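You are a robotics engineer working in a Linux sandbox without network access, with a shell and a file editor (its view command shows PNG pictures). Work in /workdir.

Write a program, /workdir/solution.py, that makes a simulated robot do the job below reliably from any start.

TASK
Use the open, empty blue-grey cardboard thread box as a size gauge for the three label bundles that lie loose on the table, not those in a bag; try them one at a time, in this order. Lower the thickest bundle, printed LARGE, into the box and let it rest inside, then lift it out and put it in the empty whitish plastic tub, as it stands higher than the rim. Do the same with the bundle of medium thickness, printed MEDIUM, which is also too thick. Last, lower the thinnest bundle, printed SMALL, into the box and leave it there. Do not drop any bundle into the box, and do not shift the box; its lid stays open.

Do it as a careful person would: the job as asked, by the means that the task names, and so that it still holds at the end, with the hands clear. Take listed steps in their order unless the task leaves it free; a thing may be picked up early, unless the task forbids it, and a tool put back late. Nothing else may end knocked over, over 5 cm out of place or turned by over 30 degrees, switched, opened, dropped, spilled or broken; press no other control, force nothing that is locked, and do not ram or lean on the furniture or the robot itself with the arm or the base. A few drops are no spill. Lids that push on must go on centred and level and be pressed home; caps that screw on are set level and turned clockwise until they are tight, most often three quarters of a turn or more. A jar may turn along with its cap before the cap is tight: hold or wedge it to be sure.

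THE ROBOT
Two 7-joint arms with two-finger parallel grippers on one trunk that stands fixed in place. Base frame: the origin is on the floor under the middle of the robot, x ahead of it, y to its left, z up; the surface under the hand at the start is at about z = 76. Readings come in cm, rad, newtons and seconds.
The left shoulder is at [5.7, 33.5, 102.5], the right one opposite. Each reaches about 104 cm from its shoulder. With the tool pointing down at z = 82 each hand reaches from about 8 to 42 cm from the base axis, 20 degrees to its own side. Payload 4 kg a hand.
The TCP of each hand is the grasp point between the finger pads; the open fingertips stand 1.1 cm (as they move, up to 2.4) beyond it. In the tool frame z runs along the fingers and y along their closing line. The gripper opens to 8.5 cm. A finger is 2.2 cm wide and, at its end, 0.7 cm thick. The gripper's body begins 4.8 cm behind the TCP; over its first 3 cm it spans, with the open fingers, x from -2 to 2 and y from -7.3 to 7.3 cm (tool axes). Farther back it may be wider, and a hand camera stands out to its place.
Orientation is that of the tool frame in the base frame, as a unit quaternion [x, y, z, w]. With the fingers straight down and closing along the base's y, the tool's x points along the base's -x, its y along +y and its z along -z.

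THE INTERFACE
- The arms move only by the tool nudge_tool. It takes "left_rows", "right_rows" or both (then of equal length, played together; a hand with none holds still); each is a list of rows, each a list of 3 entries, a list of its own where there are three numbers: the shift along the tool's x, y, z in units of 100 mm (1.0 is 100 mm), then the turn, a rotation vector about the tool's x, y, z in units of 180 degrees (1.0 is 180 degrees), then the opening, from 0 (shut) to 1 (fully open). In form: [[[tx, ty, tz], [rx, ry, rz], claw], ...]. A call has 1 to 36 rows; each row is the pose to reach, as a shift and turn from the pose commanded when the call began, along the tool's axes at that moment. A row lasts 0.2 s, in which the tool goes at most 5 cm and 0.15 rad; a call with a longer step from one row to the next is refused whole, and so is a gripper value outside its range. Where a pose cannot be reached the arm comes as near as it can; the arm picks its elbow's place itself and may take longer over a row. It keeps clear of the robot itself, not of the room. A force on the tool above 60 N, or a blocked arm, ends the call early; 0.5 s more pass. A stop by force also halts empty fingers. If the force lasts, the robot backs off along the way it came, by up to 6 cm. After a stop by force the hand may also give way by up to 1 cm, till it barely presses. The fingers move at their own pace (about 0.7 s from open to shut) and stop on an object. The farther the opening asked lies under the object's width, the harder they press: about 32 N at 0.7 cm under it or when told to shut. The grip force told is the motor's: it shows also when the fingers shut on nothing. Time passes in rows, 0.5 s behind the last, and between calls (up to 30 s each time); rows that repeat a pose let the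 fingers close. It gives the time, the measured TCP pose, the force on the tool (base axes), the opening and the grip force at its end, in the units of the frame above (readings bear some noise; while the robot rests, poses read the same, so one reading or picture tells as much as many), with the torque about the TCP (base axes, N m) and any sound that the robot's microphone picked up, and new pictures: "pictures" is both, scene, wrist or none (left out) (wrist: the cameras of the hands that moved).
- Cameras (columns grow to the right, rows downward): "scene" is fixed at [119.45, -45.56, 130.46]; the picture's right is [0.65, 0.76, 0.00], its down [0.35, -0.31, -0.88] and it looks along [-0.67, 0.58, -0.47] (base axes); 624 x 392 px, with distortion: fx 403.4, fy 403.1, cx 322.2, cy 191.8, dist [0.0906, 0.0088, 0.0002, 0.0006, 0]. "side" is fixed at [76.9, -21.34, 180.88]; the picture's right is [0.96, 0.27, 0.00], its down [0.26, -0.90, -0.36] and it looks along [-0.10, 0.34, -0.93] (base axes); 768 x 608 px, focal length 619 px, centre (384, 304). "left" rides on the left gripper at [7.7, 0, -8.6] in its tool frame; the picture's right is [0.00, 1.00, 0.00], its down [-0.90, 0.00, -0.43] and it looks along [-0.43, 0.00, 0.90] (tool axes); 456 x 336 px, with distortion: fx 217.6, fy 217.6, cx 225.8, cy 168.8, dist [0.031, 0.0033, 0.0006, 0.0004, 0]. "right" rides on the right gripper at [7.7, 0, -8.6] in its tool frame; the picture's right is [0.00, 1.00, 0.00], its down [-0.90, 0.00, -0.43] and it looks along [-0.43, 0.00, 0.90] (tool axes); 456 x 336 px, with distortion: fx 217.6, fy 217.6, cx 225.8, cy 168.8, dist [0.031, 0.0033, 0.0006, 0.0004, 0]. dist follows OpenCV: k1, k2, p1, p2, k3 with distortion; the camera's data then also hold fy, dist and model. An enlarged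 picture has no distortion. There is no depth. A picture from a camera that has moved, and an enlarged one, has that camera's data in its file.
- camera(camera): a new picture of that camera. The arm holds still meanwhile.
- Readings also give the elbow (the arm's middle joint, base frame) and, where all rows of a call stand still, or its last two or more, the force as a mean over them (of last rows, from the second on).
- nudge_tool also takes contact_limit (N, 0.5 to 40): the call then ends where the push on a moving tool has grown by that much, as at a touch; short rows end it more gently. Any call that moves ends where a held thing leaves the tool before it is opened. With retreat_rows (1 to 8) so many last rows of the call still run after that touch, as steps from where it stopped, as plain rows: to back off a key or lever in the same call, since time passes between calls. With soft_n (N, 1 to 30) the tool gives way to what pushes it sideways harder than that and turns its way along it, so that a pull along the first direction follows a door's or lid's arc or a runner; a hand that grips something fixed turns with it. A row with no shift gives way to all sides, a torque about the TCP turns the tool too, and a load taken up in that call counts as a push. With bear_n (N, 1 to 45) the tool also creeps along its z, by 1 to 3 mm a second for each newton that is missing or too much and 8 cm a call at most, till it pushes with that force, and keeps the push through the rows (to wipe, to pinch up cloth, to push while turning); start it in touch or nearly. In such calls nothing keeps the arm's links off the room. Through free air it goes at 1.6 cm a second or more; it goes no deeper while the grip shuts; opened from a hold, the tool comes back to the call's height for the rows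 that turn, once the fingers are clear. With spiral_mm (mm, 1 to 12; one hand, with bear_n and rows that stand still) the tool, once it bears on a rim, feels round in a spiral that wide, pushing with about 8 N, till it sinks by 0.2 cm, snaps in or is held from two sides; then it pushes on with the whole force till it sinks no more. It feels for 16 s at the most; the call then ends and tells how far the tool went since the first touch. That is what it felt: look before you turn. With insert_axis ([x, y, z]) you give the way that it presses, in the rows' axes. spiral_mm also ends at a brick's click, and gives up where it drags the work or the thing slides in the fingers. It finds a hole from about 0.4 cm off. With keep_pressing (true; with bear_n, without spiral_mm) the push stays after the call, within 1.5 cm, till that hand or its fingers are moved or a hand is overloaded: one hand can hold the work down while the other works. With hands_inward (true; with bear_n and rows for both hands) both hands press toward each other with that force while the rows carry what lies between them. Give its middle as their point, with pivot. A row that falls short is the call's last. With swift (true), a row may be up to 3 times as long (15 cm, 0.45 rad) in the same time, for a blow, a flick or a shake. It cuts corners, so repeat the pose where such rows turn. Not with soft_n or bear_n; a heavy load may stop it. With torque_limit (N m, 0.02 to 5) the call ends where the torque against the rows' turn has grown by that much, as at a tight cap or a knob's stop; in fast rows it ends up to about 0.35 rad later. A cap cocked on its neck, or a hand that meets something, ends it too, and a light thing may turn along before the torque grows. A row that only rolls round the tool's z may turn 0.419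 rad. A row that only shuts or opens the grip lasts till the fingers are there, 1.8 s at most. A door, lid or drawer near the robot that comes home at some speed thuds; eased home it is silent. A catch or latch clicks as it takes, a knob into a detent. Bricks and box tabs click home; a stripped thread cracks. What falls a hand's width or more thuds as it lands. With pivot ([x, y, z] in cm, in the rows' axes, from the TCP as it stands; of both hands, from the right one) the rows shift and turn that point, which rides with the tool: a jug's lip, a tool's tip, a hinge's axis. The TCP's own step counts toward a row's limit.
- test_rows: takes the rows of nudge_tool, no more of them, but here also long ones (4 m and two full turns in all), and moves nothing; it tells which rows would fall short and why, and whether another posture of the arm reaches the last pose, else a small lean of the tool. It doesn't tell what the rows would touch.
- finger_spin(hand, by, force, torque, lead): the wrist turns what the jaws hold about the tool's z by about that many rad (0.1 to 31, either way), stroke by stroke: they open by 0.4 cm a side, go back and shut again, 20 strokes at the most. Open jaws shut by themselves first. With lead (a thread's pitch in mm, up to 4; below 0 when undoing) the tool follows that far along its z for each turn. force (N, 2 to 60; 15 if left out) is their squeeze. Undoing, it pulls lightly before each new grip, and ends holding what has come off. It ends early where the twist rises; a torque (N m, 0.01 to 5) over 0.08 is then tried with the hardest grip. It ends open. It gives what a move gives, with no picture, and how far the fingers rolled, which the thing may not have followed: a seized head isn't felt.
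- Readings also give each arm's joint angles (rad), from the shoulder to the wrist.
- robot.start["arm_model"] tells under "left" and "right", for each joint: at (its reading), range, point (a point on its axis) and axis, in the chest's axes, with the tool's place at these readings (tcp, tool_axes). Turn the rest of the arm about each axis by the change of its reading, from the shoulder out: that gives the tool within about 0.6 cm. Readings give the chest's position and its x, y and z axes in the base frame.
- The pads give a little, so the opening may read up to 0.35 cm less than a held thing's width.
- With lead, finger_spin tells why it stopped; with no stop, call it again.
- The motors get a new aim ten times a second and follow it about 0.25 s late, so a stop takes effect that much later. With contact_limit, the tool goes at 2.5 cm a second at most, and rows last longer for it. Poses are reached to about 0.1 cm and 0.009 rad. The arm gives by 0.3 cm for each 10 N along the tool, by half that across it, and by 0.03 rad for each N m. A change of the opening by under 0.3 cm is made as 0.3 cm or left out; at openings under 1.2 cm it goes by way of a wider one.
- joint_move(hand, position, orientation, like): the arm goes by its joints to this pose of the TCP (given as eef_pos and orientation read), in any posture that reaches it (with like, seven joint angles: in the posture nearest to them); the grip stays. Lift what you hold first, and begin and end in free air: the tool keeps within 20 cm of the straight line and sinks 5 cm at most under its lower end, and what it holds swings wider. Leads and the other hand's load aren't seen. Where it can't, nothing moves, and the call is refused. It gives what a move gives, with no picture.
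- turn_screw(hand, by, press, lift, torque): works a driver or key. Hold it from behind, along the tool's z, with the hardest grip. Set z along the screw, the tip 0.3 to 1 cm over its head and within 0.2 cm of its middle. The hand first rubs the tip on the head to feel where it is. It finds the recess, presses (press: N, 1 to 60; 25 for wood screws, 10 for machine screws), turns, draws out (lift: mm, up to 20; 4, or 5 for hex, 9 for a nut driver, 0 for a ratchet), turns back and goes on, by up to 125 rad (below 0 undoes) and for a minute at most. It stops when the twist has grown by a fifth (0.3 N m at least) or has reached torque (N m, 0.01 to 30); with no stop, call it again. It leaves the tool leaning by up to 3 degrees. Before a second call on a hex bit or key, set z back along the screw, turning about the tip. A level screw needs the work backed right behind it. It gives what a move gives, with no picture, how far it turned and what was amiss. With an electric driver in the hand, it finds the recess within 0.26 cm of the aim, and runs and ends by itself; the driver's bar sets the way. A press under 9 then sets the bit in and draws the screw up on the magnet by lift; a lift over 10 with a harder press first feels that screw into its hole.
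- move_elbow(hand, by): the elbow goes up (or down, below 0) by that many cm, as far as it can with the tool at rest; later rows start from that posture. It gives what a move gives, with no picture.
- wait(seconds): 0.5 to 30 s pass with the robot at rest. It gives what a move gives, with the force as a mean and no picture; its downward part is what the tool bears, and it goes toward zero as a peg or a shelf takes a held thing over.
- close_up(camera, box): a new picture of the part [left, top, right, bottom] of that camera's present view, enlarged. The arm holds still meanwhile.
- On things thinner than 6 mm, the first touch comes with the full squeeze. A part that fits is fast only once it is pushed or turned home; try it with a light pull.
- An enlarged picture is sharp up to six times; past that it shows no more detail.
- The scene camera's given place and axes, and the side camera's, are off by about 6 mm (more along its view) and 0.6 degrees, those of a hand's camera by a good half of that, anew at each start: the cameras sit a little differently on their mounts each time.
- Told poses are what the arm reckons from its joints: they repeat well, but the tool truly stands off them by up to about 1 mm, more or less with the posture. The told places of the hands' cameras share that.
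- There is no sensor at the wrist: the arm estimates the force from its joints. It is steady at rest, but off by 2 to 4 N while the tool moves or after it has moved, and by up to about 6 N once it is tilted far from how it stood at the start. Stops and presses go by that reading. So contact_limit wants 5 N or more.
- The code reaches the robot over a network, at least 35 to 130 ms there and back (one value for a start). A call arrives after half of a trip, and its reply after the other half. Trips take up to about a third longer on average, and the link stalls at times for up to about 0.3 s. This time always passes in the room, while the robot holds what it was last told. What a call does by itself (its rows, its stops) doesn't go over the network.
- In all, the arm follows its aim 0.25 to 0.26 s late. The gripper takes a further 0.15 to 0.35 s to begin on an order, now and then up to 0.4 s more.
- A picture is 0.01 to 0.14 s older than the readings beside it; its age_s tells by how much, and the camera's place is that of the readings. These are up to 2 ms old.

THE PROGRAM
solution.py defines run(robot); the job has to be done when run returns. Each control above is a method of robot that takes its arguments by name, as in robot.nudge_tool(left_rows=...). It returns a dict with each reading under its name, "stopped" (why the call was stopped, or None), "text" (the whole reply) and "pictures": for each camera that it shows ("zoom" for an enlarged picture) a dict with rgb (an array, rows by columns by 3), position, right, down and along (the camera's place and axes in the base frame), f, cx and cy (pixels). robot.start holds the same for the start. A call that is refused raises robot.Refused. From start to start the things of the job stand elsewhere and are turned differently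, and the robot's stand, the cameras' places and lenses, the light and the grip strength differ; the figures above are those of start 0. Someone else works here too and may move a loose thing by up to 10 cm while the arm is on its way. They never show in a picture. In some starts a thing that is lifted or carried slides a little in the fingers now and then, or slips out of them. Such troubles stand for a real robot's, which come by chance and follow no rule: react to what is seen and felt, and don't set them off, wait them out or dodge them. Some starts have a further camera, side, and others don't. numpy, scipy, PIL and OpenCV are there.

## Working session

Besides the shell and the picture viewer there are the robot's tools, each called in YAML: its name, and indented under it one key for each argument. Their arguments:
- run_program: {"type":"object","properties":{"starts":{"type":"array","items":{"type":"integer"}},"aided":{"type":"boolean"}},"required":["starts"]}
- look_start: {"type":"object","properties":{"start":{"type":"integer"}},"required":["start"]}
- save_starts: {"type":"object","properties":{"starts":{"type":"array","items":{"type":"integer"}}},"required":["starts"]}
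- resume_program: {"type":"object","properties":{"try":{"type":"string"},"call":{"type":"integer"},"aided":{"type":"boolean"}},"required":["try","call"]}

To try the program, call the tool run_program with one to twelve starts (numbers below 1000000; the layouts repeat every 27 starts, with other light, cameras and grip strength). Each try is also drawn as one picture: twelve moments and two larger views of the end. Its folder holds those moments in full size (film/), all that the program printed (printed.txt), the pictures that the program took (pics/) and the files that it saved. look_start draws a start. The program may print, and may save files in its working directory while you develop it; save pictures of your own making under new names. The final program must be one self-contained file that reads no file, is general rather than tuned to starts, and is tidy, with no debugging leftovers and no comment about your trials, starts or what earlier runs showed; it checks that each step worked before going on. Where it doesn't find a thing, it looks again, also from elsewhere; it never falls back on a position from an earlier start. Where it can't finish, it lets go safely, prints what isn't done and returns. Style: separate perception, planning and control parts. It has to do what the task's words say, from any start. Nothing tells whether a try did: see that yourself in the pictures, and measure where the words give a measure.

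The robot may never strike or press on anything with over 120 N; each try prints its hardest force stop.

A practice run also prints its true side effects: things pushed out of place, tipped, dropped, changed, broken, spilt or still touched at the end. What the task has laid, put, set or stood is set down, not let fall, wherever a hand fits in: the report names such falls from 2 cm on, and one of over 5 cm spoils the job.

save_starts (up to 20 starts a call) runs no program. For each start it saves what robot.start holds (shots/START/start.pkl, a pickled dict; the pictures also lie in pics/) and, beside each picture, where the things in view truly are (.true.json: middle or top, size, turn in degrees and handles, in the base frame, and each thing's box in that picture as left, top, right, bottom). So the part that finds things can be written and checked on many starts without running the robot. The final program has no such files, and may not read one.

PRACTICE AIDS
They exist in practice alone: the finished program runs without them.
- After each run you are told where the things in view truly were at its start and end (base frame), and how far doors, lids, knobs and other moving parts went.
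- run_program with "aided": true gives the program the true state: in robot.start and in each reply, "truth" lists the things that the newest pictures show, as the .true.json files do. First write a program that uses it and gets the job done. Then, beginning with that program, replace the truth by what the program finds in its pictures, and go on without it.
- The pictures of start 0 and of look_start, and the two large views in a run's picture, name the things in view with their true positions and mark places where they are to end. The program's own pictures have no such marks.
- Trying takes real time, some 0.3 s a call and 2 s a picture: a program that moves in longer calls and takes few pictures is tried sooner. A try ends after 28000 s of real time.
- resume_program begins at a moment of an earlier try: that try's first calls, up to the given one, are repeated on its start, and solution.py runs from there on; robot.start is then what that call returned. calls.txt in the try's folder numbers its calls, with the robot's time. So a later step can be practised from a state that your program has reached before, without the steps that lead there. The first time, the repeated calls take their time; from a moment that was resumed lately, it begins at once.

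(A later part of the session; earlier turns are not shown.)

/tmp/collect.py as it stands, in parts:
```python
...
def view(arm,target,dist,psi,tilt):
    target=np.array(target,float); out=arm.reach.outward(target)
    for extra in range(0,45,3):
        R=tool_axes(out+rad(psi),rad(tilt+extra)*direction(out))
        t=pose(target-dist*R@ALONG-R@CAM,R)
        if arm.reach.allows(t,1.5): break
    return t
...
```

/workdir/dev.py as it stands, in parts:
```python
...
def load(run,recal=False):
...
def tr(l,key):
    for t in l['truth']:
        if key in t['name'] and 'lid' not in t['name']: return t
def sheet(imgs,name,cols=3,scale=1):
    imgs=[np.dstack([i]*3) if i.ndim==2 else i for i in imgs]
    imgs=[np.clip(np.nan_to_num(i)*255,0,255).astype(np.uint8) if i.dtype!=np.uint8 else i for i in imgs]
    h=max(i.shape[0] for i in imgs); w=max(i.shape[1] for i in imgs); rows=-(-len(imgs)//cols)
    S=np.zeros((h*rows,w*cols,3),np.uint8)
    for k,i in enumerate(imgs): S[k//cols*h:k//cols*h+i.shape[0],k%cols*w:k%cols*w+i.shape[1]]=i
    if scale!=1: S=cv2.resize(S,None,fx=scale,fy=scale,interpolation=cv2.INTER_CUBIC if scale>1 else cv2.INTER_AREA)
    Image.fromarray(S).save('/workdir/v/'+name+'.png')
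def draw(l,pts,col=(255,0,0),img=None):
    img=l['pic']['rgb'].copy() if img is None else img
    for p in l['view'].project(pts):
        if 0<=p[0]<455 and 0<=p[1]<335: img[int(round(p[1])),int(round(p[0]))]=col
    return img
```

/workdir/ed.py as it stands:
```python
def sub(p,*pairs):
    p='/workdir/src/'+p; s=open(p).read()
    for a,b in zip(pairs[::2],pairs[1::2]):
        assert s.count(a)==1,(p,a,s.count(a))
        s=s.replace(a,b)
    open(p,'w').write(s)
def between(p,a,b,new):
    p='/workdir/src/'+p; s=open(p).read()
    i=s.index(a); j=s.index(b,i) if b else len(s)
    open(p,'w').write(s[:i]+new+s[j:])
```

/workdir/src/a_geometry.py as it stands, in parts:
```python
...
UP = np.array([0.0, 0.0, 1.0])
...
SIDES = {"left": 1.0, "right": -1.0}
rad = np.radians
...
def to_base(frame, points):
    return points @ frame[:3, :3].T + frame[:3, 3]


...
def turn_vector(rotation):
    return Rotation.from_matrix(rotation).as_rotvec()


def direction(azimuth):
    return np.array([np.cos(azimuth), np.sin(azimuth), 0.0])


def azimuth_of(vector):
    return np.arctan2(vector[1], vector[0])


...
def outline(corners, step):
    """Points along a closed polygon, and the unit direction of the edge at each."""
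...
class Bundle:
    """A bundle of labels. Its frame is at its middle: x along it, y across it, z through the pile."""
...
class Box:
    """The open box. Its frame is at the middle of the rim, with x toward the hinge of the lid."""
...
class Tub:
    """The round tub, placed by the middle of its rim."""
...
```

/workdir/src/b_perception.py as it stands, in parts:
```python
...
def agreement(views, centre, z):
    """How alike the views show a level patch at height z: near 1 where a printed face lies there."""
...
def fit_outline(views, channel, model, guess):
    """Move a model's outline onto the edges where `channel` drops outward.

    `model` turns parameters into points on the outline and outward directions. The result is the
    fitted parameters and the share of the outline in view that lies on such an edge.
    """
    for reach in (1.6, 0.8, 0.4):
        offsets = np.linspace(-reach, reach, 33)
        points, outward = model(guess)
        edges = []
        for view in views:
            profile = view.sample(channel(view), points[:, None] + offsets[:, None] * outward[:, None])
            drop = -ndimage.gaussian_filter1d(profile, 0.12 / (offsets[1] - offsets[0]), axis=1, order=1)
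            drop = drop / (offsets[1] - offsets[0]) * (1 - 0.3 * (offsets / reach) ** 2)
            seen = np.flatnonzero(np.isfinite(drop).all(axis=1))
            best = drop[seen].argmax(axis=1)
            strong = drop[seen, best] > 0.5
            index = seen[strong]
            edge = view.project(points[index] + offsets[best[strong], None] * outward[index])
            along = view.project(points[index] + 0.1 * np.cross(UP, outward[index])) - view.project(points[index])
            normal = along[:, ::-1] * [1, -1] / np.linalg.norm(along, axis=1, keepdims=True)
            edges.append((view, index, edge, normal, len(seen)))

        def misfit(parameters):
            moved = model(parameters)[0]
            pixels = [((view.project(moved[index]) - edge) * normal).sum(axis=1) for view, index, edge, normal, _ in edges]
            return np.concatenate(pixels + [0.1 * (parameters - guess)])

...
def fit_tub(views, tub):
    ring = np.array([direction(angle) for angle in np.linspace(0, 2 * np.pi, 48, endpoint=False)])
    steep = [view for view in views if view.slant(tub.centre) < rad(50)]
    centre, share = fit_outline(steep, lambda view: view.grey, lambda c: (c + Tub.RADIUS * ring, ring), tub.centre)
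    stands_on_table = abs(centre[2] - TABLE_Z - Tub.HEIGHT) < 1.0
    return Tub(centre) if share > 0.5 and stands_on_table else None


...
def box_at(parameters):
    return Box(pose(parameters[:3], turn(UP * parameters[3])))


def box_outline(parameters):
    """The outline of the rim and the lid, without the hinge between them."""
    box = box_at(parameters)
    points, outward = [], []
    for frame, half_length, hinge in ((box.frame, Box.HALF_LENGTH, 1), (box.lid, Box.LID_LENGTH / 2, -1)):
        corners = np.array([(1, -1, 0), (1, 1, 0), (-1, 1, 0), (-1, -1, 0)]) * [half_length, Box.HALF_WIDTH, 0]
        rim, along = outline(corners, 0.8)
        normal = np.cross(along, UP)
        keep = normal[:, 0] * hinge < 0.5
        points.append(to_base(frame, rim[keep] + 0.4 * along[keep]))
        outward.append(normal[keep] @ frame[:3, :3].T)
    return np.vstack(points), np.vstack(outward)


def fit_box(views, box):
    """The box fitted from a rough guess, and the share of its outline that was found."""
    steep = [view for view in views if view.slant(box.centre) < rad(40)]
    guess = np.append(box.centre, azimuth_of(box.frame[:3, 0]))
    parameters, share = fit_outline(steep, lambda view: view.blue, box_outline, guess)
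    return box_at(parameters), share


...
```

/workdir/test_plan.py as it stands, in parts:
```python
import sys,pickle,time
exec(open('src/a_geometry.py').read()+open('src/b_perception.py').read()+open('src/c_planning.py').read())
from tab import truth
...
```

run_program:
  starts: [0,1,2]
  aided: true

```text
start 0: the program ran to its end; ended at 1338 s after 688 calls; force stops 0; side effects: none; picture: runs/009_start0/film.png
truly, at the start (base frame, cm): bundle of 200 LARGE labels middle [71.9, 5.9, 77.6], turned -98.0 degrees; top thread box middle [81.6, -14.8, 82.4], turned -89.0 degrees; spare tub middle [81.1, 24.9, 81.9], turned 3.0 degrees; bundle of 150 MEDIUM labels middle [36.2, 3.1, 77.2], turned -80.0 degrees; bundle of 100 SMALL labels middle [43.3, 24.1, 76.8], turned -144.0 degrees; ribbon end of the tied rolls middle [37.5, -26.1, 83.7], its own corners [[42.2, -22.5, 82.7], [32.2, -24.4, 80.8], [31.7, -23.9, 84.2], [42.2, -22.5, 86.2]], 53% lying open; tied label rolls middle [36.7, -21.3, 81.6], turned -90.0 degrees; care label middle [52.5, -22.7, 79.5], its own corners [[55.3, -20.9, 79.4], [52.1, -19.4, 79.4], [49.7, -24.4, 79.6], [52.9, -25.9, 79.7]], 100% lying open; care label middle [49.9, -21.4, 78.5], its own corners [[47.2, -23.0, 77.5], [49.8, -24.7, 78.8], [52.7, -19.9, 79.4], [49.9, -18.2, 78.0]], 100% lying open; size label middle [49.8, -18.8, 78.3], its own corners [[51.2, -15.7, 78.3], [47.8, -16.4, 77.2], [48.5, -21.8, 78.6], [51.8, -21.1, 79.4]], 100% lying open; size label middle [49.4, -17.3, 78.1], its own corners [[46.5, -16.1, 77.1], [47.0, -19.5, 77.6], [52.3, -18.5, 79.0], [51.8, -15.1, 78.6]], 100% lying open; size label middle [52.7, -19.8, 78.7], its own corners [[55.7, -21.1, 78.9], [55.1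, -17.6, 78.4], [49.7, -18.7, 78.1], [50.3, -22.0, 78.8]], 100% lying open; care label middle [52.5, -19.8, 78.6], its own corners [[51.4, -22.9, 78.9], [54.8, -22.1, 79.1], [53.7, -16.7, 78.2], [50.3, -17.5, 78.0]], 100% lying open; care label middle [49.3, -24.1, 78.1], its own corners [[46.8, -22.2, 77.1], [46.6, -25.7, 77.0], [51.8, -26.0, 79.1], [52.1, -22.5, 79.2]], 100% lying open; care label middle [49.9, -15.5, 77.9], its own corners [[49.2, -12.3, 77.5], [46.9, -14.8, 76.8], [50.6, -18.7, 78.4], [52.9, -16.2, 79.0]], 100% lying open; care label middle [50.6, -14.6, 78.1], its own corners [[47.7, -16.1, 77.5], [50.5, -17.9, 78.4], [53.5, -13.2, 78.6], [50.7, -11.3, 77.8]], 100% lying open
truly, at the end (base frame, cm): bundle of 200 LARGE labels middle [81.3, 24.9, 78.0], turned -98.0 degrees; top thread box middle [81.6, -14.7, 82.4], turned -89.0 degrees; spare tub middle [81.1, 24.9, 81.9], turned 3.0 degrees; bundle of 150 MEDIUM labels middle [52.2, 5.1, 77.2], turned -50.0 degrees; bundle of 100 SMALL labels middle [43.3, 24.1, 76.8], turned -144.0 degrees; fourth label of the ribbon middle [48.1, -45.7, 80.9], its own corners [[46.0, -43.7, 80.1], [45.5, -47.2, 80.1], [50.3, -47.8, 80.3], [50.7, -44.3, 80.3]], 99% lying open; ribbon end of the tied rolls middle [37.5, -26.1, 83.7], its own corners [[42.2, -22.5, 82.7], [32.2, -24.4, 80.8], [31.7, -23.9, 84.2], [42.2, -22.5, 86.2]], 53% lying open; concrete weight middle [48.2, 41.1, 78.6], turned -90.0 degrees; label roll middle [48.1, -45.7, 78.7], turned -97.0 degrees; label tub middle [57.3, -39.2, 81.9], turned -90.0 degrees; third label of the ribbon middle [50.2, -46.0, 77.8], its own corners [[50.8, -44.3, 80.3], [50.4, -47.8, 80.3], [48.2, -47.5, 76.0], [48.7, -44.1, 76.0]], 54% lying open; end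 label of the ribbon middle [40.0, -44.7, 76.0], its own corners [[43.0, -43.4, 76.0], [42.6, -46.8, 76.0], [37.0, -46.1, 76.0], [37.4, -42.7, 76.0]], 100% lying open; single cut label middle [37.5, -40.0, 76.0], its own corners [[36.4, -36.9, 76.0], [34.2, -39.6, 76.0], [38.6, -43.1, 76.1], [40.8, -40.3, 76.0]], 100% lying open; second label of the ribbon middle [45.6, -45.4, 76.0], its own corners [[48.6, -44.1, 76.0], [48.2, -47.5, 76.0], [42.6, -46.8, 76.0], [43.0, -43.4, 76.0]], 100% lying open; brand label middle [48.3, -31.4, 77.1], its own corners [[45.2, -30.6, 76.3], [46.4, -33.9, 76.1], [51.4, -32.2, 77.9], [50.2, -28.9, 78.2]], 100% lying open; care label middle [50.9, -27.8, 78.6], its own corners [[54.0, -27.1, 79.7], [51.5, -24.7, 79.5], [47.9, -28.5, 77.4], [50.4, -30.9, 77.7]], 100% lying open
truly, parts that move: top thread box lid turns from 0 (shut) to 150 (open) degrees: 150 at the start, 150 to 150 on the way, 150 at the end; middle thread box lid turns from 0 (shut) to 150 (open) degrees: -0 at the start, -0 to -0 on the way, -0 at the end; bottom thread box lid turns from 0 (shut) to 150 (open) degrees: -0 at the start, -0 to -0 on the way, -0 at the end
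LARGE no longer lies where it was seen
the box isn't where it was seen
the box isn't where it was seen
the box isn't where it was seen
the box isn't where it was seen
the box isn't where it was seen
the box isn't where it was seen
the box isn't where it was seen
the box isn't where it was seen
the box isn't where it was seen
LARGE rests in the box, its top 0.9 cm above the rim
LARGE lies in the tub 1.3400000000000003
the box isn't where it was seen
the box isn't where it was seen
the box isn't where it was seen
the box isn't where it was seen
the box isn't where it was seen
the box isn't where it was seen
the box isn't where it was seen
the box isn't where it was seen
the box isn't where it was seen
the box isn't where it was seen
Stopped: MEDIUM isn't found again
Not done: MEDIUM into the box; MEDIUM into the tub; SMALL into the box

start 1: the program ran to its end; ended at 224 s after 116 calls; force stops 0; side effects: packet is still touched; picture: runs/009_start1/film.png
truly, at the start (base frame, cm): bundle of 200 LARGE labels middle [68.9, -3.4, 77.6], turned -25.0 degrees; top thread box middle [81.6, -24.8, 82.4], turned -89.0 degrees; spare tub middle [87.4, 6.4, 81.9], turned 126.0 degrees; bundle of 150 MEDIUM labels middle [52.4, -6.9, 77.2], turned -83.0 degrees; bundle of 100 SMALL labels middle [58.9, 11.0, 76.8], turned -149.0 degrees; ribbon end of the tied rolls middle [37.5, -36.1, 83.7], its own corners [[42.2, -32.5, 82.7], [32.2, -34.4, 80.8], [31.7, -33.9, 84.2], [42.2, -32.5, 86.2]], 53% lying open; tied label rolls middle [36.7, -31.3, 81.6], turned -90.0 degrees; care label middle [50.6, -24.6, 78.1], its own corners [[47.7, -26.1, 77.5], [50.5, -27.9, 78.4], [53.5, -23.2, 78.6], [50.7, -21.3, 77.8]], 100% lying open; size label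 middle [49.4, -27.3, 78.1], its own corners [[46.5, -26.1, 77.1], [47.0, -29.5, 77.6], [52.3, -28.5, 79.0], [51.8, -25.1, 78.6]], 100% lying open; care label middle [49.9, -25.5, 77.9], its own corners [[49.2, -22.3, 77.5], [46.9, -24.8, 76.8], [50.5, -28.7, 78.4], [52.9, -26.2, 79.0]], 100% lying open; size label middle [49.8, -28.8, 78.3], its own corners [[51.2, -25.7, 78.3], [47.8, -26.4, 77.2], [48.5, -31.8, 78.6], [51.8, -31.1, 79.4]], 100% lying open; size label middle [51.8, -23.9, 78.2], its own corners [[48.9, -22.5, 77.3], [49.3, -26.0, 77.8], [54.7, -25.3, 79.0], [54.3, -21.8, 78.7]], 100% lying open; care label middle [49.6, -23.7, 77.4], its own corners [[52.6, -22.6, 78.1], [50.1, -20.4, 77.3], [46.5, -24.8, 76.7], [49.1, -27.0, 77.5]], 100% lying open; care label middle [52.2, -23.4, 78.0], its own corners [[55.2, -22.2, 78.5], [52.5, -20.1, 77.8], [49.1, -24.5, 77.6], [51.8, -26.7, 78.3]], 100% lying open; care label middle [49.9, -31.4, 78.5], its own corners [[47.2, -33.0, 77.5], [49.8, -34.7, 78.8], [52.7, -29.9, 79.4], [49.9, -28.2, 78.0]], 100% lying open; size label middle [48.3, -26.6, 76.9], its own corners [[45.6, -28.3, 76.0], [48.6, -29.9, 76.8], [51.0, -24.9, 77.8], [48.0, -23.3, 76.8]], 100% lying open
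truly, at the end (base frame, cm): bundle of 200 LARGE labels middle [50.0, -3.0, 80.0], turned -100.0 degrees; top thread box middle [81.6, -24.8, 82.4], turned -89.0 degrees; spare tub middle [87.4, 6.4, 81.9], turned 126.0 degrees; bundle of 150 MEDIUM labels middle [52.4, -6.9, 77.2], turned -83.0 degrees; bundle of 100 SMALL labels middle [58.9, 11.0, 76.8], turned -149.0 degrees; care label middle [51.5, -21.9, 76.9], its own corners [[52.7, -24.8, 78.0], [54.7, -22.2, 76.8], [50.2, -18.9, 76.1], [48.2, -21.6, 77.0]], 100% lying open; care label middle [52.2, -23.4, 78.0], its own corners [[55.2, -22.2, 78.5], [52.5, -20.1, 77.8], [49.1, -24.5, 77.6], [51.8, -26.7, 78.3]], 100% lying open; care label middle [49.6, -23.7, 77.4], its own corners [[52.6, -22.6, 78.1], [50.1, -20.4, 77.3], [46.5, -24.8, 76.7], [49.1, -27.0, 77.5]], 100% lying open; size label middle [51.8, -23.9, 78.2], its own corners [[48.9, -22.5, 77.3], [49.3, -26.0, 77.8], [54.7, -25.3, 79.0], [54.3, -21.8, 78.7]], 100% lying open; care label middle [50.6, -24.6, 78.1], its own corners [[47.7, -26.1, 77.5], [50.5, -27.9, 78.4], [53.5, -23.2, 78.6], [50.7, -21.3, 77.8]], 100% lying open; care label middle [49.9, -25.5, 77.9], its own corners [[49.2, -22.3, 77.5], [46.9, -24.8, 76.8], [50.5, -28.7, 78.4], [52.9, -26.2, 79.0]], 100% lying open; brand label middle [55.5, -24.8, 77.6], its own corners [[56.8, -27.8, 77.6], [58.7, -24.9, 77.1], [54.1, -21.7, 77.7], [52.2, -24.6, 78.1]], 100% lying open; bagged bundle of 100 care labels middle [53.0, -25.8, 76.8], turned -104.0 degrees; size label middle [49.4, -27.3, 78.1], its own corners [[46.5, -26.1, 77.1], [47.0, -29.5, 77.6], [52.3, -28.5, 79.0], [51.8, -25.1, 78.6]], 100% lying open; size label middle [49.8, -28.8, 78.3], its own corners [[51.2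, -25.7, 78.3], [47.8, -26.4, 77.2], [48.5, -31.8, 78.6], [51.8, -31.1, 79.4]], 100% lying open; care label middle [56.0, -28.1, 78.3], its own corners [[57.5, -25.1, 78.1], [54.0, -25.4, 78.1], [54.5, -30.9, 79.0], [58.0, -30.7, 78.3]], 100% lying open
truly, parts that move: top thread box lid turns from 0 (shut) to 150 (open) degrees: 150 at the start, 150 to 150 on the way, 150 at the end; middle thread box lid turns from 0 (shut) to 150 (open) degrees: -0 at the start, -0 to -0 on the way, -0 at the end; bottom thread box lid turns from 0 (shut) to 150 (open) degrees: -0 at the start, -0 to -0 on the way, -0 at the end
the box isn't where it was seen
the box isn't where it was seen
Stopped: LARGE touched something too early
Stopped: LARGE touched something too early
Not done: LARGE into the box; LARGE into the tub; MEDIUM into the box; MEDIUM into the tub; SMALL into the box

start 2: the program ran to its end; ended at 550 s after 286 calls; force stops 0; side effects: none; picture: runs/009_start2/film.png
truly, at the start (base frame, cm): bundle of 200 LARGE labels middle [51.2, -0.3, 77.6], turned -81.0 degrees; top thread box middle [76.6, -19.8, 82.4], turned -89.0 degrees; spare tub middle [59.0, 15.6, 81.9], turned 179.0 degrees; bundle of 150 MEDIUM labels middle [55.6, -7.8, 77.2], turned 45.0 degrees; bundle of 100 SMALL labels middle [36.3, -3.7, 76.8], turned 85.0 degrees; ribbon end of the tied rolls middle [32.5, -31.1, 83.7], its own corners [[37.2, -27.5, 82.7], [27.2, -29.4, 80.8], [26.7, -28.9, 84.2], [37.2, -27.5, 86.2]], 53% lying open; tied label rolls middle [31.7, -26.3, 81.6], turned -90.0 degrees; care label middle [47.5, -27.7, 79.5], its own corners [[50.3, -25.9, 79.4], [47.1, -24.4, 79.4], [44.7, -29.4, 79.6], [47.9, -30.9, 79.7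]], 100% lying open; size label middle [44.4, -22.3, 78.1], its own corners [[41.5, -21.0, 77.1], [42.0, -24.5, 77.6], [47.3, -23.5, 79.0], [46.8, -20.1, 78.6]], 100% lying open; size label middle [44.8, -23.8, 78.3], its own corners [[46.2, -20.7, 78.3], [42.8, -21.4, 77.2], [43.5, -26.8, 78.6], [46.8, -26.1, 79.4]], 100% lying open; size label middle [47.7, -24.8, 78.7], its own corners [[50.7, -26.1, 78.9], [50.1, -22.6, 78.4], [44.7, -23.7, 78.1], [45.3, -27.0, 78.8]], 100% lying open; care label middle [44.9, -26.4, 78.5], its own corners [[42.2, -28.0, 77.5], [44.8, -29.7, 78.8], [47.7, -24.9, 79.4], [44.9, -23.2, 78.0]], 100% lying open; care label middle [45.6, -19.6, 78.1], its own corners [[42.7, -21.1, 77.5], [45.5, -22.9, 78.4], [48.5, -18.2, 78.6], [45.7, -16.3, 77.8]], 100% lying open; care label middle [47.5, -24.8, 78.6], its own corners [[46.4, -27.9, 78.9], [49.8, -27.1, 79.1], [48.7, -21.7, 78.2], [45.3, -22.5, 78.0]], 100% lying open; care label middle [44.9, -20.5, 77.9], its own corners [[44.2, -17.3, 77.5], [41.9, -19.8, 76.8], [45.6, -23.7, 78.4], [47.9, -21.2, 79.0]], 100% lying open; size label middle [46.8, -18.9, 78.2], its own corners [[43.9, -17.5, 77.3], [44.3, -21.0, 77.8], [49.7, -20.3, 79.0], [49.3, -16.8, 78.7]], 100% lying open
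truly, at the end (base frame, cm): bundle of 200 LARGE labels middle [48.0, 2.9, 77.6], turned -19.0 degrees; top thread box middle [76.6, -19.8, 82.4], turned -89.0 degrees; spare tub middle [59.0, 15.6, 81.9], turned 179.0 degrees; bundle of 150 MEDIUM labels middle [55.6, -7.8, 77.2], turned 45.0 degrees; bundle of 100 SMALL labels middle [36.3, -3.7, 76.8], turned 85.0 degrees; ribbon end of the tied rolls middle [32.5, -31.1, 83.7], its own corners [[37.2, -27.5, 82.7], [27.2, -29.4, 80.8], [26.7, -28.9, 84.2], [37.2, -27.5, 86.2]], 53% lying open; fourth label of the ribbon middle [43.1, -50.7, 80.9], its own corners [[40.9, -48.7, 80.1], [40.5, -52.2, 80.1], [45.3, -52.8, 80.3], [45.7, -49.3, 80.3]], 99% lying open; label tub middle [52.3, -44.2, 81.9], turned -90.0 degrees; concrete weight middle [43.2, 36.1, 78.6], turned -90.0 degrees; label roll middle [43.1, -50.7, 78.7], turned -97.0 degrees; care label middle [45.9, -32.8, 78.6], its own corners [[49.0, -32.1, 79.7], [46.5, -29.7, 79.5], [42.9, -33.5, 77.4], [45.4, -35.9, 77.7]], 100% lying open; size label middle [48.1, -35.2, 78.0], its own corners [[45.0, -36.2, 77.6], [47.8, -38.0, 76.4], [51.2, -34.1, 78.3], [48.5, -32.4, 79.9]], 100% lying open; brand label middle [43.3, -36.4, 77.1], its own corners [[40.2, -35.6, 76.3], [41.4, -38.9, 76.1], [46.4, -37.1, 77.9], [45.2, -33.9, 78.2]], 100% lying open; third label of the ribbon middle [45.2, -51.0, 77.8], its own corners [[45.8, -49.3, 80.3], [45.3, -52.8, 80.3], [43.2, -52.5, 76.0], [43.7, -49.1, 76.0]], 54% lying open; brand label middle [41.8, -35.4, 76.8], its own corners [[43.6, -38.2, 76.9], [45.0, -35.1, 77.8], [40.1, -32.6, 76.7], [38.6, -35.7, 76.1]], 100% lying open; care label middle [49.4, -29.1, 79.4], its own corners [[51.0, -26.2, 79.1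], [47.5, -26.3, 79.3], [47.7, -31.9, 79.8], [51.2, -31.8, 79.5]], 100% lying open
truly, parts that move: middle thread box lid turns from 0 (shut) to 150 (open) degrees: -0 at the start, -0 to -0 on the way, -0 at the end; top thread box lid turns from 0 (shut) to 150 (open) degrees: 150 at the start, 150 to 150 on the way, 150 at the end; bottom thread box lid turns from 0 (shut) to 150 (open) degrees: -0 at the start, -0 to -0 on the way, -0 at the end
the box isn't where it was seen
the box isn't where it was seen
the box isn't where it was seen
the box isn't where it was seen
the box isn't where it was seen
LARGE no longer lies where it was seen
the box isn't where it was seen
the box isn't where it was seen
the box isn't where it was seen
the box isn't where it was seen
the box isn't where it was seen
Stopped: LARGE didn't get into the box in 12 attempts
Not done: LARGE into the box; LARGE into the tub; MEDIUM into the box; MEDIUM into the tub; SMALL into the box
```

```bash
cd /workdir; grep PLAN runs/009_start1/trace.txt | cut -c1-250; grep PLAN runs/009_start2/trace.txt | cut -c1-250 | head -8;  grep PLAN runs/009_start0/trace.txt | cut -c1-250 | sed -n '1,4p;12,20p'
cat > /tmp/a.py <<'E'
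import sys; sys.path.insert(0,'/workdir')
from dev import *
ims=[]
for run in ('009_start0','009_start1','009_start2'):
    L=load(run); t=tr(L[0],'top thread'); tb=np.append(np.array(t['centre'])+1.2*UP,rad(1))
    k=0
    for l in L:
        if l['tag'][-1]=='lay_in_box':
            b,s=fit_box([l['view']],box_at(tb+[-.1,0,.15,0])); k+=1
            if k<4: print(run,l['n'],b.centre-tb[:3],s)
            if k==1: ims+=[draw(l,box_outline(np.append(b.centre,azimuth_of(b.frame[:3,0])))[0]),l['view'].blue/1.5*np.where(l['view'].clear,1,.5)+.2*l['view'].clear]
sheet(ims[0::2]+ims[1::2],'a')
E
python3 /tmp/a.py
```

```text
PLAN LARGE plan_to_box [68.7 -3.4 77.5] yaw 157 True True ('right', 'cost 0.16', np.float64(3.5), 'lean 15 15', array([ 81. , -24.7,  85. ])) box [ 81.32 -24.68  83.81] tub [87.25  6.39 87.8 ] 0.1s
PLAN LARGE plan_to_box [68.   -3.05 77.31] yaw 116 True True ('right', 'cost 0.10', np.float64(3.5), 'lean 15 15', array([ 81. , -24.8,  85. ])) box [ 81.34 -24.74  83.81] tub [87.25  6.39 87.8 ] 0.1s
PLAN LARGE plan_to_box [51.25 -0.25 77.6 ] yaw 100 True True ('right', 'cost 0.05', np.float64(3.5), 'lean 7 7', array([ 76.4, -19.7,  84.9])) box [ 76.54 -19.62  83.65] tub [59.02 15.61 87.89] 0.2s
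PLAN LARGE plan_to_box [48.04  3.01 77.37] yaw 131 True True ('right', 'cost 0.30', np.float64(3.5), 'lean 7 8', array([ 74.8, -20.2,  84.9])) box [ 76.52 -19.72  83.75] tub [59.02 15.61 87.89] 0.2s
PLAN LARGE plan_to_box [47.97  2.95 77.54] yaw 131 True True ('right', 'cost 0.27', np.float64(3.5), 'lean 7 8', array([ 74.8, -20.1,  84.9])) box [ 76.53 -19.65  83.73] tub [59.02 15.61 87.89] 0.2s
PLAN LARGE plan_to_box [48.04  3.01 77.5 ] yaw 131 True True ('right', 'cost 0.28', np.float64(3.5), 'lean 7 7', array([ 74.8, -20.2,  85. ])) box [ 76.49 -19.67  83.76] tub [59.02 15.61 87.89] 0.2s
PLAN LARGE plan_to_box [47.97  3.02 77.37] yaw 131 True True ('right', 'cost 0.29', np.float64(3.5), 'lean 7 7', array([ 74.8, -20.2,  84.9])) box [ 76.52 -19.67  83.73] tub [59.02 15.61 87.89] 0.2s
PLAN LARGE plan_to_box [48.03  3.   77.43] yaw 131 True True ('right', 'cost 0.29', np.float64(3.5), 'lean 7 7', array([ 74.9, -20.2,  85. ])) box [ 76.53 -19.67  83.75] tub [59.02 15.61 87.89] 0.2s
PLAN LARGE plan_to_box [48.03  3.15 77.4 ] yaw 132 True True ('right', 'cost 0.30', np.float64(3.5), 'lean 15 15', array([ 76.2, -19.8,  84.9])) box [ 76.53 -19.67  83.75] tub [59.02 15.61 87.89] 0.2s
PLAN LARGE plan_to_box [40.28  3.75 77.3 ] yaw 131 True True ('right', 'cost 0.19', np.float64(3.5), 'lean 8 8', array([ 76.3, -19.7,  85.9])) box [ 76.53 -19.67  83.75] tub [59.02 15.61 87.89] 0.2s
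PLAN LARGE plan_to_box [71.75  5.85 77.5 ] yaw -96 True True ('right', 'cost 0.33', np.float64(3.5), 'lean 15 15', array([ 81.2, -14.9,  84.9])) box [ 81.44 -14.77  83.8 ] tub [80.97 24.83 87.82] 0.1s
PLAN LARGE plan_to_box [71.75  5.85 77.4 ] yaw -96 True True ('right', 'cost 0.32', np.float64(3.5), 'lean 15 15', array([ 81.2, -14.9,  84.9])) box [ 81.44 -14.77  83.8 ] tub [80.97 24.83 87.82] 0.1s
PLAN LARGE plan_to_box [73.65 -3.55 77.6 ] yaw -99 True True ('right', 'cost 0.29', np.float64(3.5), 'lean 15 15', array([ 81.2, -14.9,  84.9])) box [ 81.44 -14.77  83.8 ] tub [80.97 24.83 87.82] 0.1s
PLAN LARGE plan_to_box [61.95  3.   77.67] yaw -57 True True ('right', 'cost 0.22', np.float64(3.5), 'lean 15 15', array([ 81.2, -14.9,  84.8])) box [ 81.46 -14.82  83.66] tub [80.97 24.83 87.82] 0.2s
PLAN LARGE plan_to_box [62.02  1.01 77.37] yaw -58 True True ('right', 'cost 0.25', np.float64(3.5), 'lean 15 15', array([ 81.2, -14.9,  84.9])) box [ 81.44 -14.83  83.73] tub [80.97 24.83 87.82] 0.2s
PLAN LARGE plan_to_tub [ 81.44 -14.83  83.03] yaw 107 True False ('right', 'cost 0.34', np.float64(3.5), 'lean 15 15', array([61.7,  0.9, 79.1])) box [ 81.44 -14.83  83.73] tub [80.97 24.83 87.82] 1.2s
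PLAN LARGE plan_to_tub [62.08  1.11 77.45] yaw 120 True True ('left', 'cost 1.48', np.float64(3.5), 'lean -7 10', array([81.9, 24.7, 82.4])) box [ 81.44 -14.83  83.73] tub [80.97 24.83 87.82] 0.1s
PLAN MEDIUM plan_to_box [53.8  13.26 77.1 ] yaw 135 True True ('right', 'cost 0.28', np.float64(3.5), 'lean 15 15', array([ 81.1, -14.9,  84.7])) box [ 81.44 -14.83  83.73] tub [80.96 24.8  87.78] 0.2s
PLAN MEDIUM plan_to_box [36.05  3.05 76.9 ] yaw 100 True True ('right', 'cost 2.38', np.float64(3.5), 'lean 15 15', array([ 81., -15.,  85.])) box [ 81.44 -14.83  83.73] tub [80.96 24.8  87.78] 2.8s
PLAN MEDIUM plan_to_box [52.03  5.07 76.89] yaw 115 True True ('right', 'cost 0.36', np.float64(3.5), 'lean 15 15', array([ 81.1, -14.9,  84.9])) box [ 81.46 -14.8   83.68] tub [80.96 24.8  87.78] 0.2s
PLAN MEDIUM plan_to_box [52.08  4.99 76.81] yaw 145 True True ('right', 'cost 0.38', np.float64(3.5), 'lean 15 15', array([ 81. , -14.9,  85. ])) box [ 81.44 -14.78  83.77] tub [80.96 24.8  87.78] 0.2s
PLAN MEDIUM plan_to_box [52.01  5.   77.05] yaw 115 True True ('right', 'cost 0.29', np.float64(3.5), 'lean 15 15', array([ 81.1, -14.9,  84.7])) box [ 81.45 -14.79  83.74] tub [80.96 24.8  87.78] 0.2s
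PLAN MEDIUM plan_to_box [52.06  5.03 76.84] yaw 145 True True ('right', 'cost 0.37', np.float64(3.5), 'lean 15 15', array([ 81. , -14.9,  85. ])) box [ 81.44 -14.77  83.75] tub [80.96 24.8  87.78] 0.2s
009_start0 18 [-7.65 -0.24  0.05] 0.7666666666666667
009_start0 28 [6.87 0.09 0.23] 0.7666666666666667
009_start0 34 [-6.66 -0.17 -0.05] 0.8333333333333334
009_start1 15 [ 8.92 -0.29 -0.03] 0.36666666666666664
009_start1 39 [13.23  0.65  0.68] 0.4
009_start2 15 [22.91  0.85 -0.62] 0.5
009_start2 21 [8.23 0.57 0.23] 0.36666666666666664
009_start2 27 [25.33  0.76 -1.16] 0.4666666666666667
```

View /workdir/v/a.png

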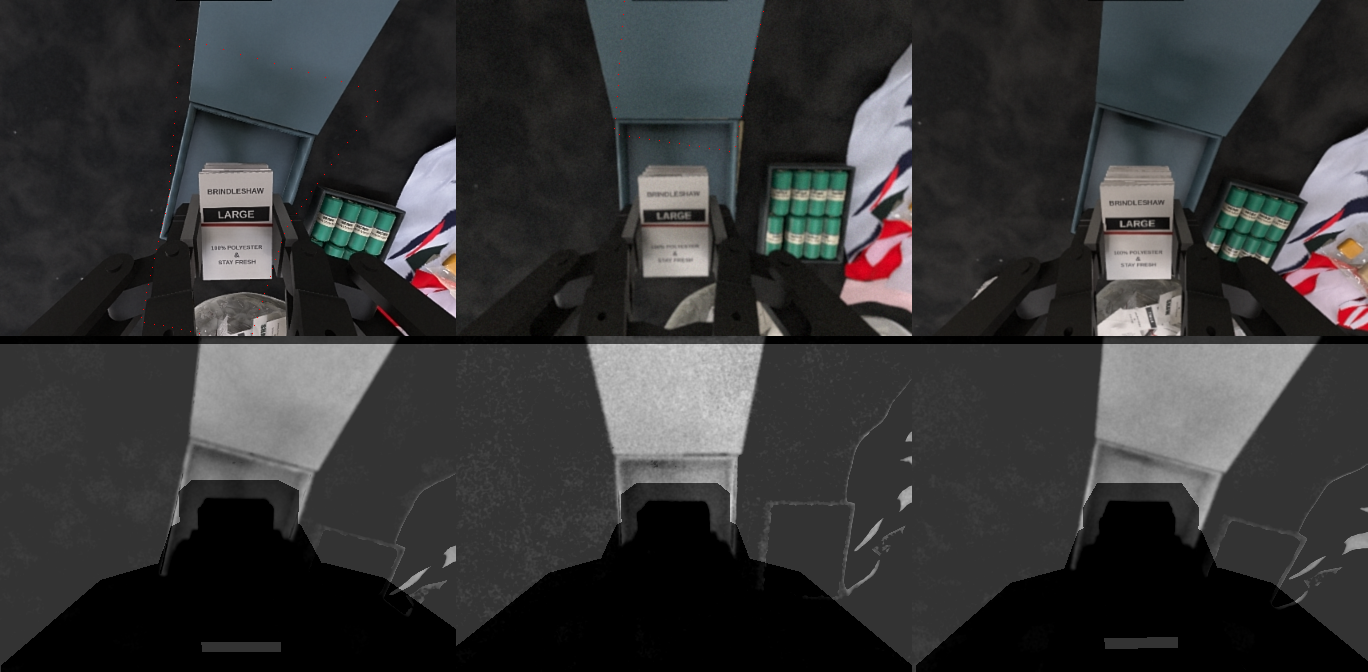

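```bash
cd /workdir; python3 - <<'E'
import sys; sys.path.insert(0,'/workdir')
from ed import *
sub('b_perception.py','''    `model` turns parameters into points on the outline and outward directions. The result is the
    fitted parameters and the share of the outline in view that lies on such an edge.
''','''    `model` turns parameters into points on the outline and the directions along it and outward. The
    result is the fitted parameters and the share of the outline in view that lies on such an edge.
''','        points, outward = model(guess)\n','        points, tangent, outward = model(guess)\n',
'0.1 * np.cross(UP, outward[index]))','0.1 * tangent[index])',
'''    centre, share = fit_outline(steep, lambda view: view.grey, lambda c: (c + Tub.RADIUS * ring, ring), tub.centre)
''','''    centre, share = fit_outline(steep, lambda view: view.grey,
                                lambda middle: (middle + Tub.RADIUS * ring, np.cross(UP, ring), ring), tub.centre)
''')
between('b_perception.py','    points, outward = [], []\n','def fit_box','''    pieces = []
    for frame, half_length, hinge in ((box.frame, Box.HALF_LENGTH, 1), (box.lid, Box.LID_LENGTH / 2, -1)):
        corners = np.array([(1, -1, 0), (1, 1, 0), (-1, 1, 0), (-1, -1, 0)]) * [half_length, Box.HALF_WIDTH, 0]
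        rim, along = outline(corners, 0.8)
        outward = np.cross(along, UP)
        piece = np.array([to_base(frame, rim + 0.4 * along), along @ frame[:3, :3].T, outward @ frame[:3, :3].T])
        pieces.append(piece[:, outward[:, 0] * hinge < 0.5])
    return np.concatenate(pieces, axis=1)


''')
E
cat > /tmp/a.py <<'E'
import sys; sys.path.insert(0,'/workdir')
from dev import *
for run in ('009_start0','009_start1','009_start2'):
    L=load(run); t=tr(L[0],'top thread'); tb=np.append(np.array(t['centre'])+1.2*UP,rad(1))
    print(run,[ (h,l['mount'][:3,3],np.degrees(turn_vector(l['mount'][:3,:3]))) for h in SIDES for l in [[l for l in L if l['hand']==h][-1]]])
    k=0;m=0
    for i,l in enumerate(L):
        if l['tag'][-1]=='lay_in_box':
            b,s=fit_box([l['view']],box_at(tb+[-.1,0,.15,0])); k+=1
            if k<4: print(' hover',l['n'],b.centre-tb[:3],s)
        if l['tag'][-2:]==['locate_box','look_at'] and L[i-1]['tag']==l['tag'] and m<2:
            b,s=fit_box([l['view'],L[i-1]['view']],box_at(tb+[-.1,0,.15,0])); m+=1
            print(' box',l['n'],b.centre-tb[:3],s)
    i=0
    while i<len(L)-1:
        l=L[i]
        if l['tag'][-2:]==['locate_bundle','look_at']:
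            V=[l['view'],L[i+1]['view']]; mid=(V[0].frame[:3,3]+V[1].frame[:3,3])/2
            nm,t=min(((n,tr(l,n)) for n in Bundle.THICKNESS),key=lambda e:np.linalg.norm((e[1]['centre']-mid)[:2]))
            c=np.array(t['centre']); top=c[2]+Bundle.THICKNESS[nm]/2
            a,z=max((agreement(V,c,z),z) for z in top+np.arange(-1,1,.03))
            out=direction(azimuth_of(c-[5.7,SIDES[l['hand']]*33.5,0])); side=np.cross(UP,out)
            zs=[max((agreement(V,c+d,z),z) for z in 76+np.arange(-1,1,.03)) for d in (7*out,4*out+8*side,4*out-8*side)]
            print('  ',l['n'],nm,l['hand'],c,'h %.0f top %.2f (%.2f)'%(mid[2]-top,z-top,a),' table',' '.join('%.2f (%.2f)'%(z-76,a) for a,z in zs))
            i+=1
        i+=1
E
python3 /tmp/a.py
```

```text
009_start0 [('left', array([ 0.16, -0.04,  0.29]), array([-0.26, -0.19,  0.49])), ('right', array([-0.59,  0.13,  0.55]), array([0.07, 0.06, 0.27]))]
 box 11 [-0.15  0.02  0.18] 0.8851351351351351
 hover 18 [-0.65 -0.02 -0.07] 0.8333333333333334
 box 20 [-0.14 -0.02  0.08] 0.9333333333333333
 hover 28 [-0.75 -0.01 -0.1 ] 0.8
 hover 34 [-0.87 -0.04 -0.18] 0.8333333333333334
   12 LARGE right [71.9  5.9 77.6] h 25 top -0.19 (0.84)  table 0.02 (0.71) -0.01 (0.91) 0.05 (0.91)
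   15 LARGE right [73.7 -3.5 77.6] h 25 top -0.04 (0.79)  table -0.13 (0.75) -0.04 (0.92) 0.02 (0.73)
   21 LARGE right [62.   3.  77.6] h 25 top -0.28 (0.72)  table 0.02 (0.91) -0.04 (0.94) -0.04 (0.91)
   23 LARGE right [62.   3.  77.6] h 41 top -0.07 (0.78)  table 0.02 (0.87) -0.04 (0.90) -0.01 (0.90)
   25 LARGE right [62.   3.  77.6] h 25 top -0.22 (0.76)  table -0.10 (0.95) -0.10 (0.94) -0.07 (0.92)
   31 LARGE right [54.2 13.2 77.6] h 25 top -0.25 (0.69)  table -0.28 (0.96) -0.10 (0.93) -0.10 (0.92)
   37 LARGE right [54.  13.1 77.6] h 25 top -0.94 (0.73)  table -0.13 (0.96) -0.07 (0.93) -0.01 (0.93)
   39 LARGE right [54.  13.1 77.6] h 41 top -0.19 (0.74)  table -0.13 (0.91) -0.16 (0.90) -0.04 (0.89)
   41 LARGE right [54.  13.1 77.6] h 25 top -0.25 (0.72)  table -0.19 (0.97) -0.10 (0.94) -0.04 (0.91)
   47 LARGE right [62.2  1.1 77.6] h 25 top -0.25 (0.80)  table -0.13 (0.92) -0.10 (0.93) -0.13 (0.93)
   53 LARGE right [62.2  1.  77.6] h 25 top -0.22 (0.77)  table -0.13 (0.94) -0.04 (0.93) -0.04 (0.93)
   59 LARGE right [62.2  1.  77.6] h 24 top -0.25 (0.74)  table -0.16 (0.94) -0.13 (0.94) -0.13 (0.91)
   65 LARGE right [62.1  1.  77.6] h 25 top -0.19 (0.72)  table -0.07 (0.94) -0.01 (0.93) 0.02 (0.93)
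   71 LARGE right [62.1  1.1 77.6] h 25 top -0.31 (0.76)  table -0.13 (0.96) -0.10 (0.94) -0.16 (0.91)
   77 LARGE right [62.1  1.1 77.6] h 25 top -0.19 (0.79)  table -0.10 (0.94) -0.04 (0.94) -0.04 (0.92)
   81 LARGE right [ 81.6 -14.8  83.2] h 25 top -0.19 (0.90)  table -1.00 (0.03) -0.76 (0.11) 0.98 (0.01)
   84 LARGE left [62.2  1.1 77.6] h 25 top -0.13 (0.84)  table 0.08 (0.84) -0.01 (0.94) -0.10 (0.97)
   90 SMALL right [43.3 24.1 76.8] h 26 top -0.07 (0.99)  table -0.13 (0.93) 0.98 (0.00) -0.07 (0.95)
   92 MEDIUM right [36.2  3.1 77.2] h 41 top 0.98 (0.00)  table 0.98 (0.00) -0.91 (0.36) 0.98 (0.00)
   104 MEDIUM right [36.2  3.1 77.2] h 25 top -0.34 (0.76)  table 0.14 (0.78) -1.00 (0.78) -0.01 (0.87)
   110 MEDIUM right [52.   5.  77.2] h 25 top -0.40 (0.83)  table 0.14 (0.76) -0.01 (0.99) 0.05 (0.92)
   116 MEDIUM right [52.1  5.1 77.2] h 25 top -0.28 (0.80)  table 0.08 (0.89) 0.05 (0.99) 0.02 (0.93)
   122 MEDIUM right [52.2  5.1 77.2] h 25 top -0.43 (0.81)  table 0.05 (0.77) -0.07 (0.98) -0.04 (0.92)
   128 MEDIUM right [52.2  5.2 77.2] h 25 top -0.37 (0.80)  table -0.07 (0.91) -0.10 (0.99) -0.10 (0.93)
   134 MEDIUM right [52.2  5.1 77.2] h 25 top -0.43 (0.83)  table 0.11 (0.71) -0.04 (0.99) -0.04 (0.93)
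   140 MEDIUM right [52.1  5.  77.2] h 25 top -0.34 (0.83)  table -0.10 (0.93) -0.07 (0.99) -0.07 (0.91)
   146 MEDIUM right [52.2  5.2 77.2] h 25 top -0.46 (0.80)  table -0.04 (0.94) -0.01 (0.99) -0.01 (0.93)
   152 MEDIUM right [52.2  5.2 77.2] h 25 top -0.34 (0.79)  table -0.04 (0.93) -0.04 (0.99) -0.04 (0.93)
   158 MEDIUM right [52.1  5.1 77.2] h 25 top -0.28 (0.82)  table -0.04 (0.92) -0.04 (0.99) -0.01 (0.93)
   164 MEDIUM right [52.2  5.1 77.2] h 25 top -0.52 (0.82)  table -0.01 (0.94) 0.02 (0.98) 0.02 (0.92)
   166 MEDIUM right [52.2  5.1 77.2] h 41 top -0.52 (0.79)  table -0.01 (0.88) -0.04 (0.96) -0.07 (0.87)
   178 MEDIUM right [52.2  5.1 77.2] h 25 top -0.64 (0.81)  table -0.04 (0.93) -0.04 (0.99) -0.01 (0.93)
   180 MEDIUM right [52.2  5.1 77.2] h 41 top -0.37 (0.76)  table -0.10 (0.88) -0.16 (0.95) -0.04 (0.88)
   192 MEDIUM right [52.2  5.1 77.2] h 25 top -0.52 (0.81)  table 0.02 (0.93) 0.02 (0.98) 0.02 (0.93)
   194 MEDIUM right [52.2  5.1 77.2] h 41 top -0.67 (0.80)  table -0.04 (0.87) -0.04 (0.94) -0.01 (0.86)
009_start1 [('left', array([-0.21, -0.01,  0.66]), array([-0.15,  0.39, -0.25])), ('right', array([ 0.33, -0.19, -0.5 ]), array([-0.28, -0.11,  0.  ]))]
 box 11 [-0.28  0.11  0.21] 0.9178082191780822
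 hover 15 [-1.    0.15 -0.08] 0.8
 box 17 [-0.26  0.06  0.2 ] 0.967479674796748
 hover 39 [-1.06  0.16 -0.14] 0.8
   12 LARGE right [68.9 -3.4 77.6] h 26 top -0.25 (0.83)  table 0.08 (0.68) 0.02 (0.60) -0.01 (0.54)
   18 LARGE right [68.1 -3.  77.6] h 25 top -0.46 (0.77)  table -0.19 (0.69) -0.04 (0.65) -0.10 (0.52)
   20 LARGE right [68.1 -3.  77.6] h 42 top -0.37 (0.81)  table 0.05 (0.49) -0.07 (0.50) -0.34 (0.47)
   32 LARGE right [68.1 -3.  77.6] h 26 top -0.43 (0.77)  table -0.13 (0.63) -0.19 (0.57) -0.10 (0.58)
   34 LARGE right [68.1 -3.  77.6] h 42 top -0.31 (0.81)  table 0.14 (0.57) 0.35 (0.34) 0.08 (0.35)
   36 LARGE right [68.1 -3.  77.6] h 25 top -0.28 (0.78)  table -0.07 (0.73) -0.07 (0.60) -0.04 (0.54)
009_start2 [('left', array([0., 0., 0.]), array([0., 0., 0.])), ('right', array([-0.08, -0.31, -0.1 ]), array([-0.15,  0.12,  0.24]))]
 box 11 [-0.07  0.16  0.14] 0.9466666666666667
 hover 15 [-0.65  0.15  0.  ] 0.8333333333333334
 box 17 [-0.08  0.09  0.14] 0.975609756097561
 hover 21 [-0.7   0.15  0.01] 0.9
 hover 27 [-0.61  0.11 -0.01] 0.8666666666666667
   12 LARGE right [51.2 -0.3 77.6] h 25 top -0.22 (0.81)  table 0.14 (0.45) 0.05 (0.86) 0.35 (0.91)
   18 LARGE right [48.2  3.1 77.6] h 25 top -0.10 (0.83)  table 0.47 (0.93) 0.14 (0.97) 0.11 (0.81)
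   24 LARGE right [48.   3.  77.6] h 25 top -0.10 (0.84)  table 0.98 (0.86) 0.11 (0.93) 0.11 (0.80)
   30 LARGE right [48.   3.  77.6] h 25 top -0.25 (0.83)  table -0.34 (0.91) -0.13 (0.97) -0.10 (0.78)
   36 LARGE right [47.9  3.  77.6] h 25 top -0.25 (0.81)  table -0.58 (0.89) -0.07 (0.92) -0.10 (0.80)
   42 LARGE right [48.1  3.1 77.6] h 25 top -0.22 (0.83)  table 0.83 (0.90) -0.01 (0.94) -0.01 (0.79)
   45 LARGE right [40.4  3.6 77.6] h 25 top -0.31 (0.95)  table -0.31 (0.95) -0.25 (0.91) -0.28 (0.87)
   51 LARGE right [48.1  3.  77.6] h 25 top -0.34 (0.86)  table -0.37 (0.90) -0.25 (0.97) -0.25 (0.81)
   53 LARGE right [48.1  3.  77.6] h 41 top -0.28 (0.79)  table 0.95 (0.87) -0.16 (0.93) -0.07 (0.75)
   55 LARGE right [48.1  3.  77.6] h 25 top -0.16 (0.84)  table 0.05 (0.90) -0.01 (0.97) 0.05 (0.76)
   61 LARGE right [48.   3.  77.6] h 25 top -0.16 (0.79)  table 0.98 (0.86) 0.08 (0.96) 0.08 (0.81)
   67 LARGE right [48.   3.  77.6] h 25 top -0.16 (0.77)  table 0.98 (0.86) 0.05 (0.92) 0.08 (0.79)
   73 LARGE right [48.   3.1 77.6] h 25 top -0.28 (0.82)  table 0.77 (0.83) -0.04 (0.96) -0.04 (0.77)
```

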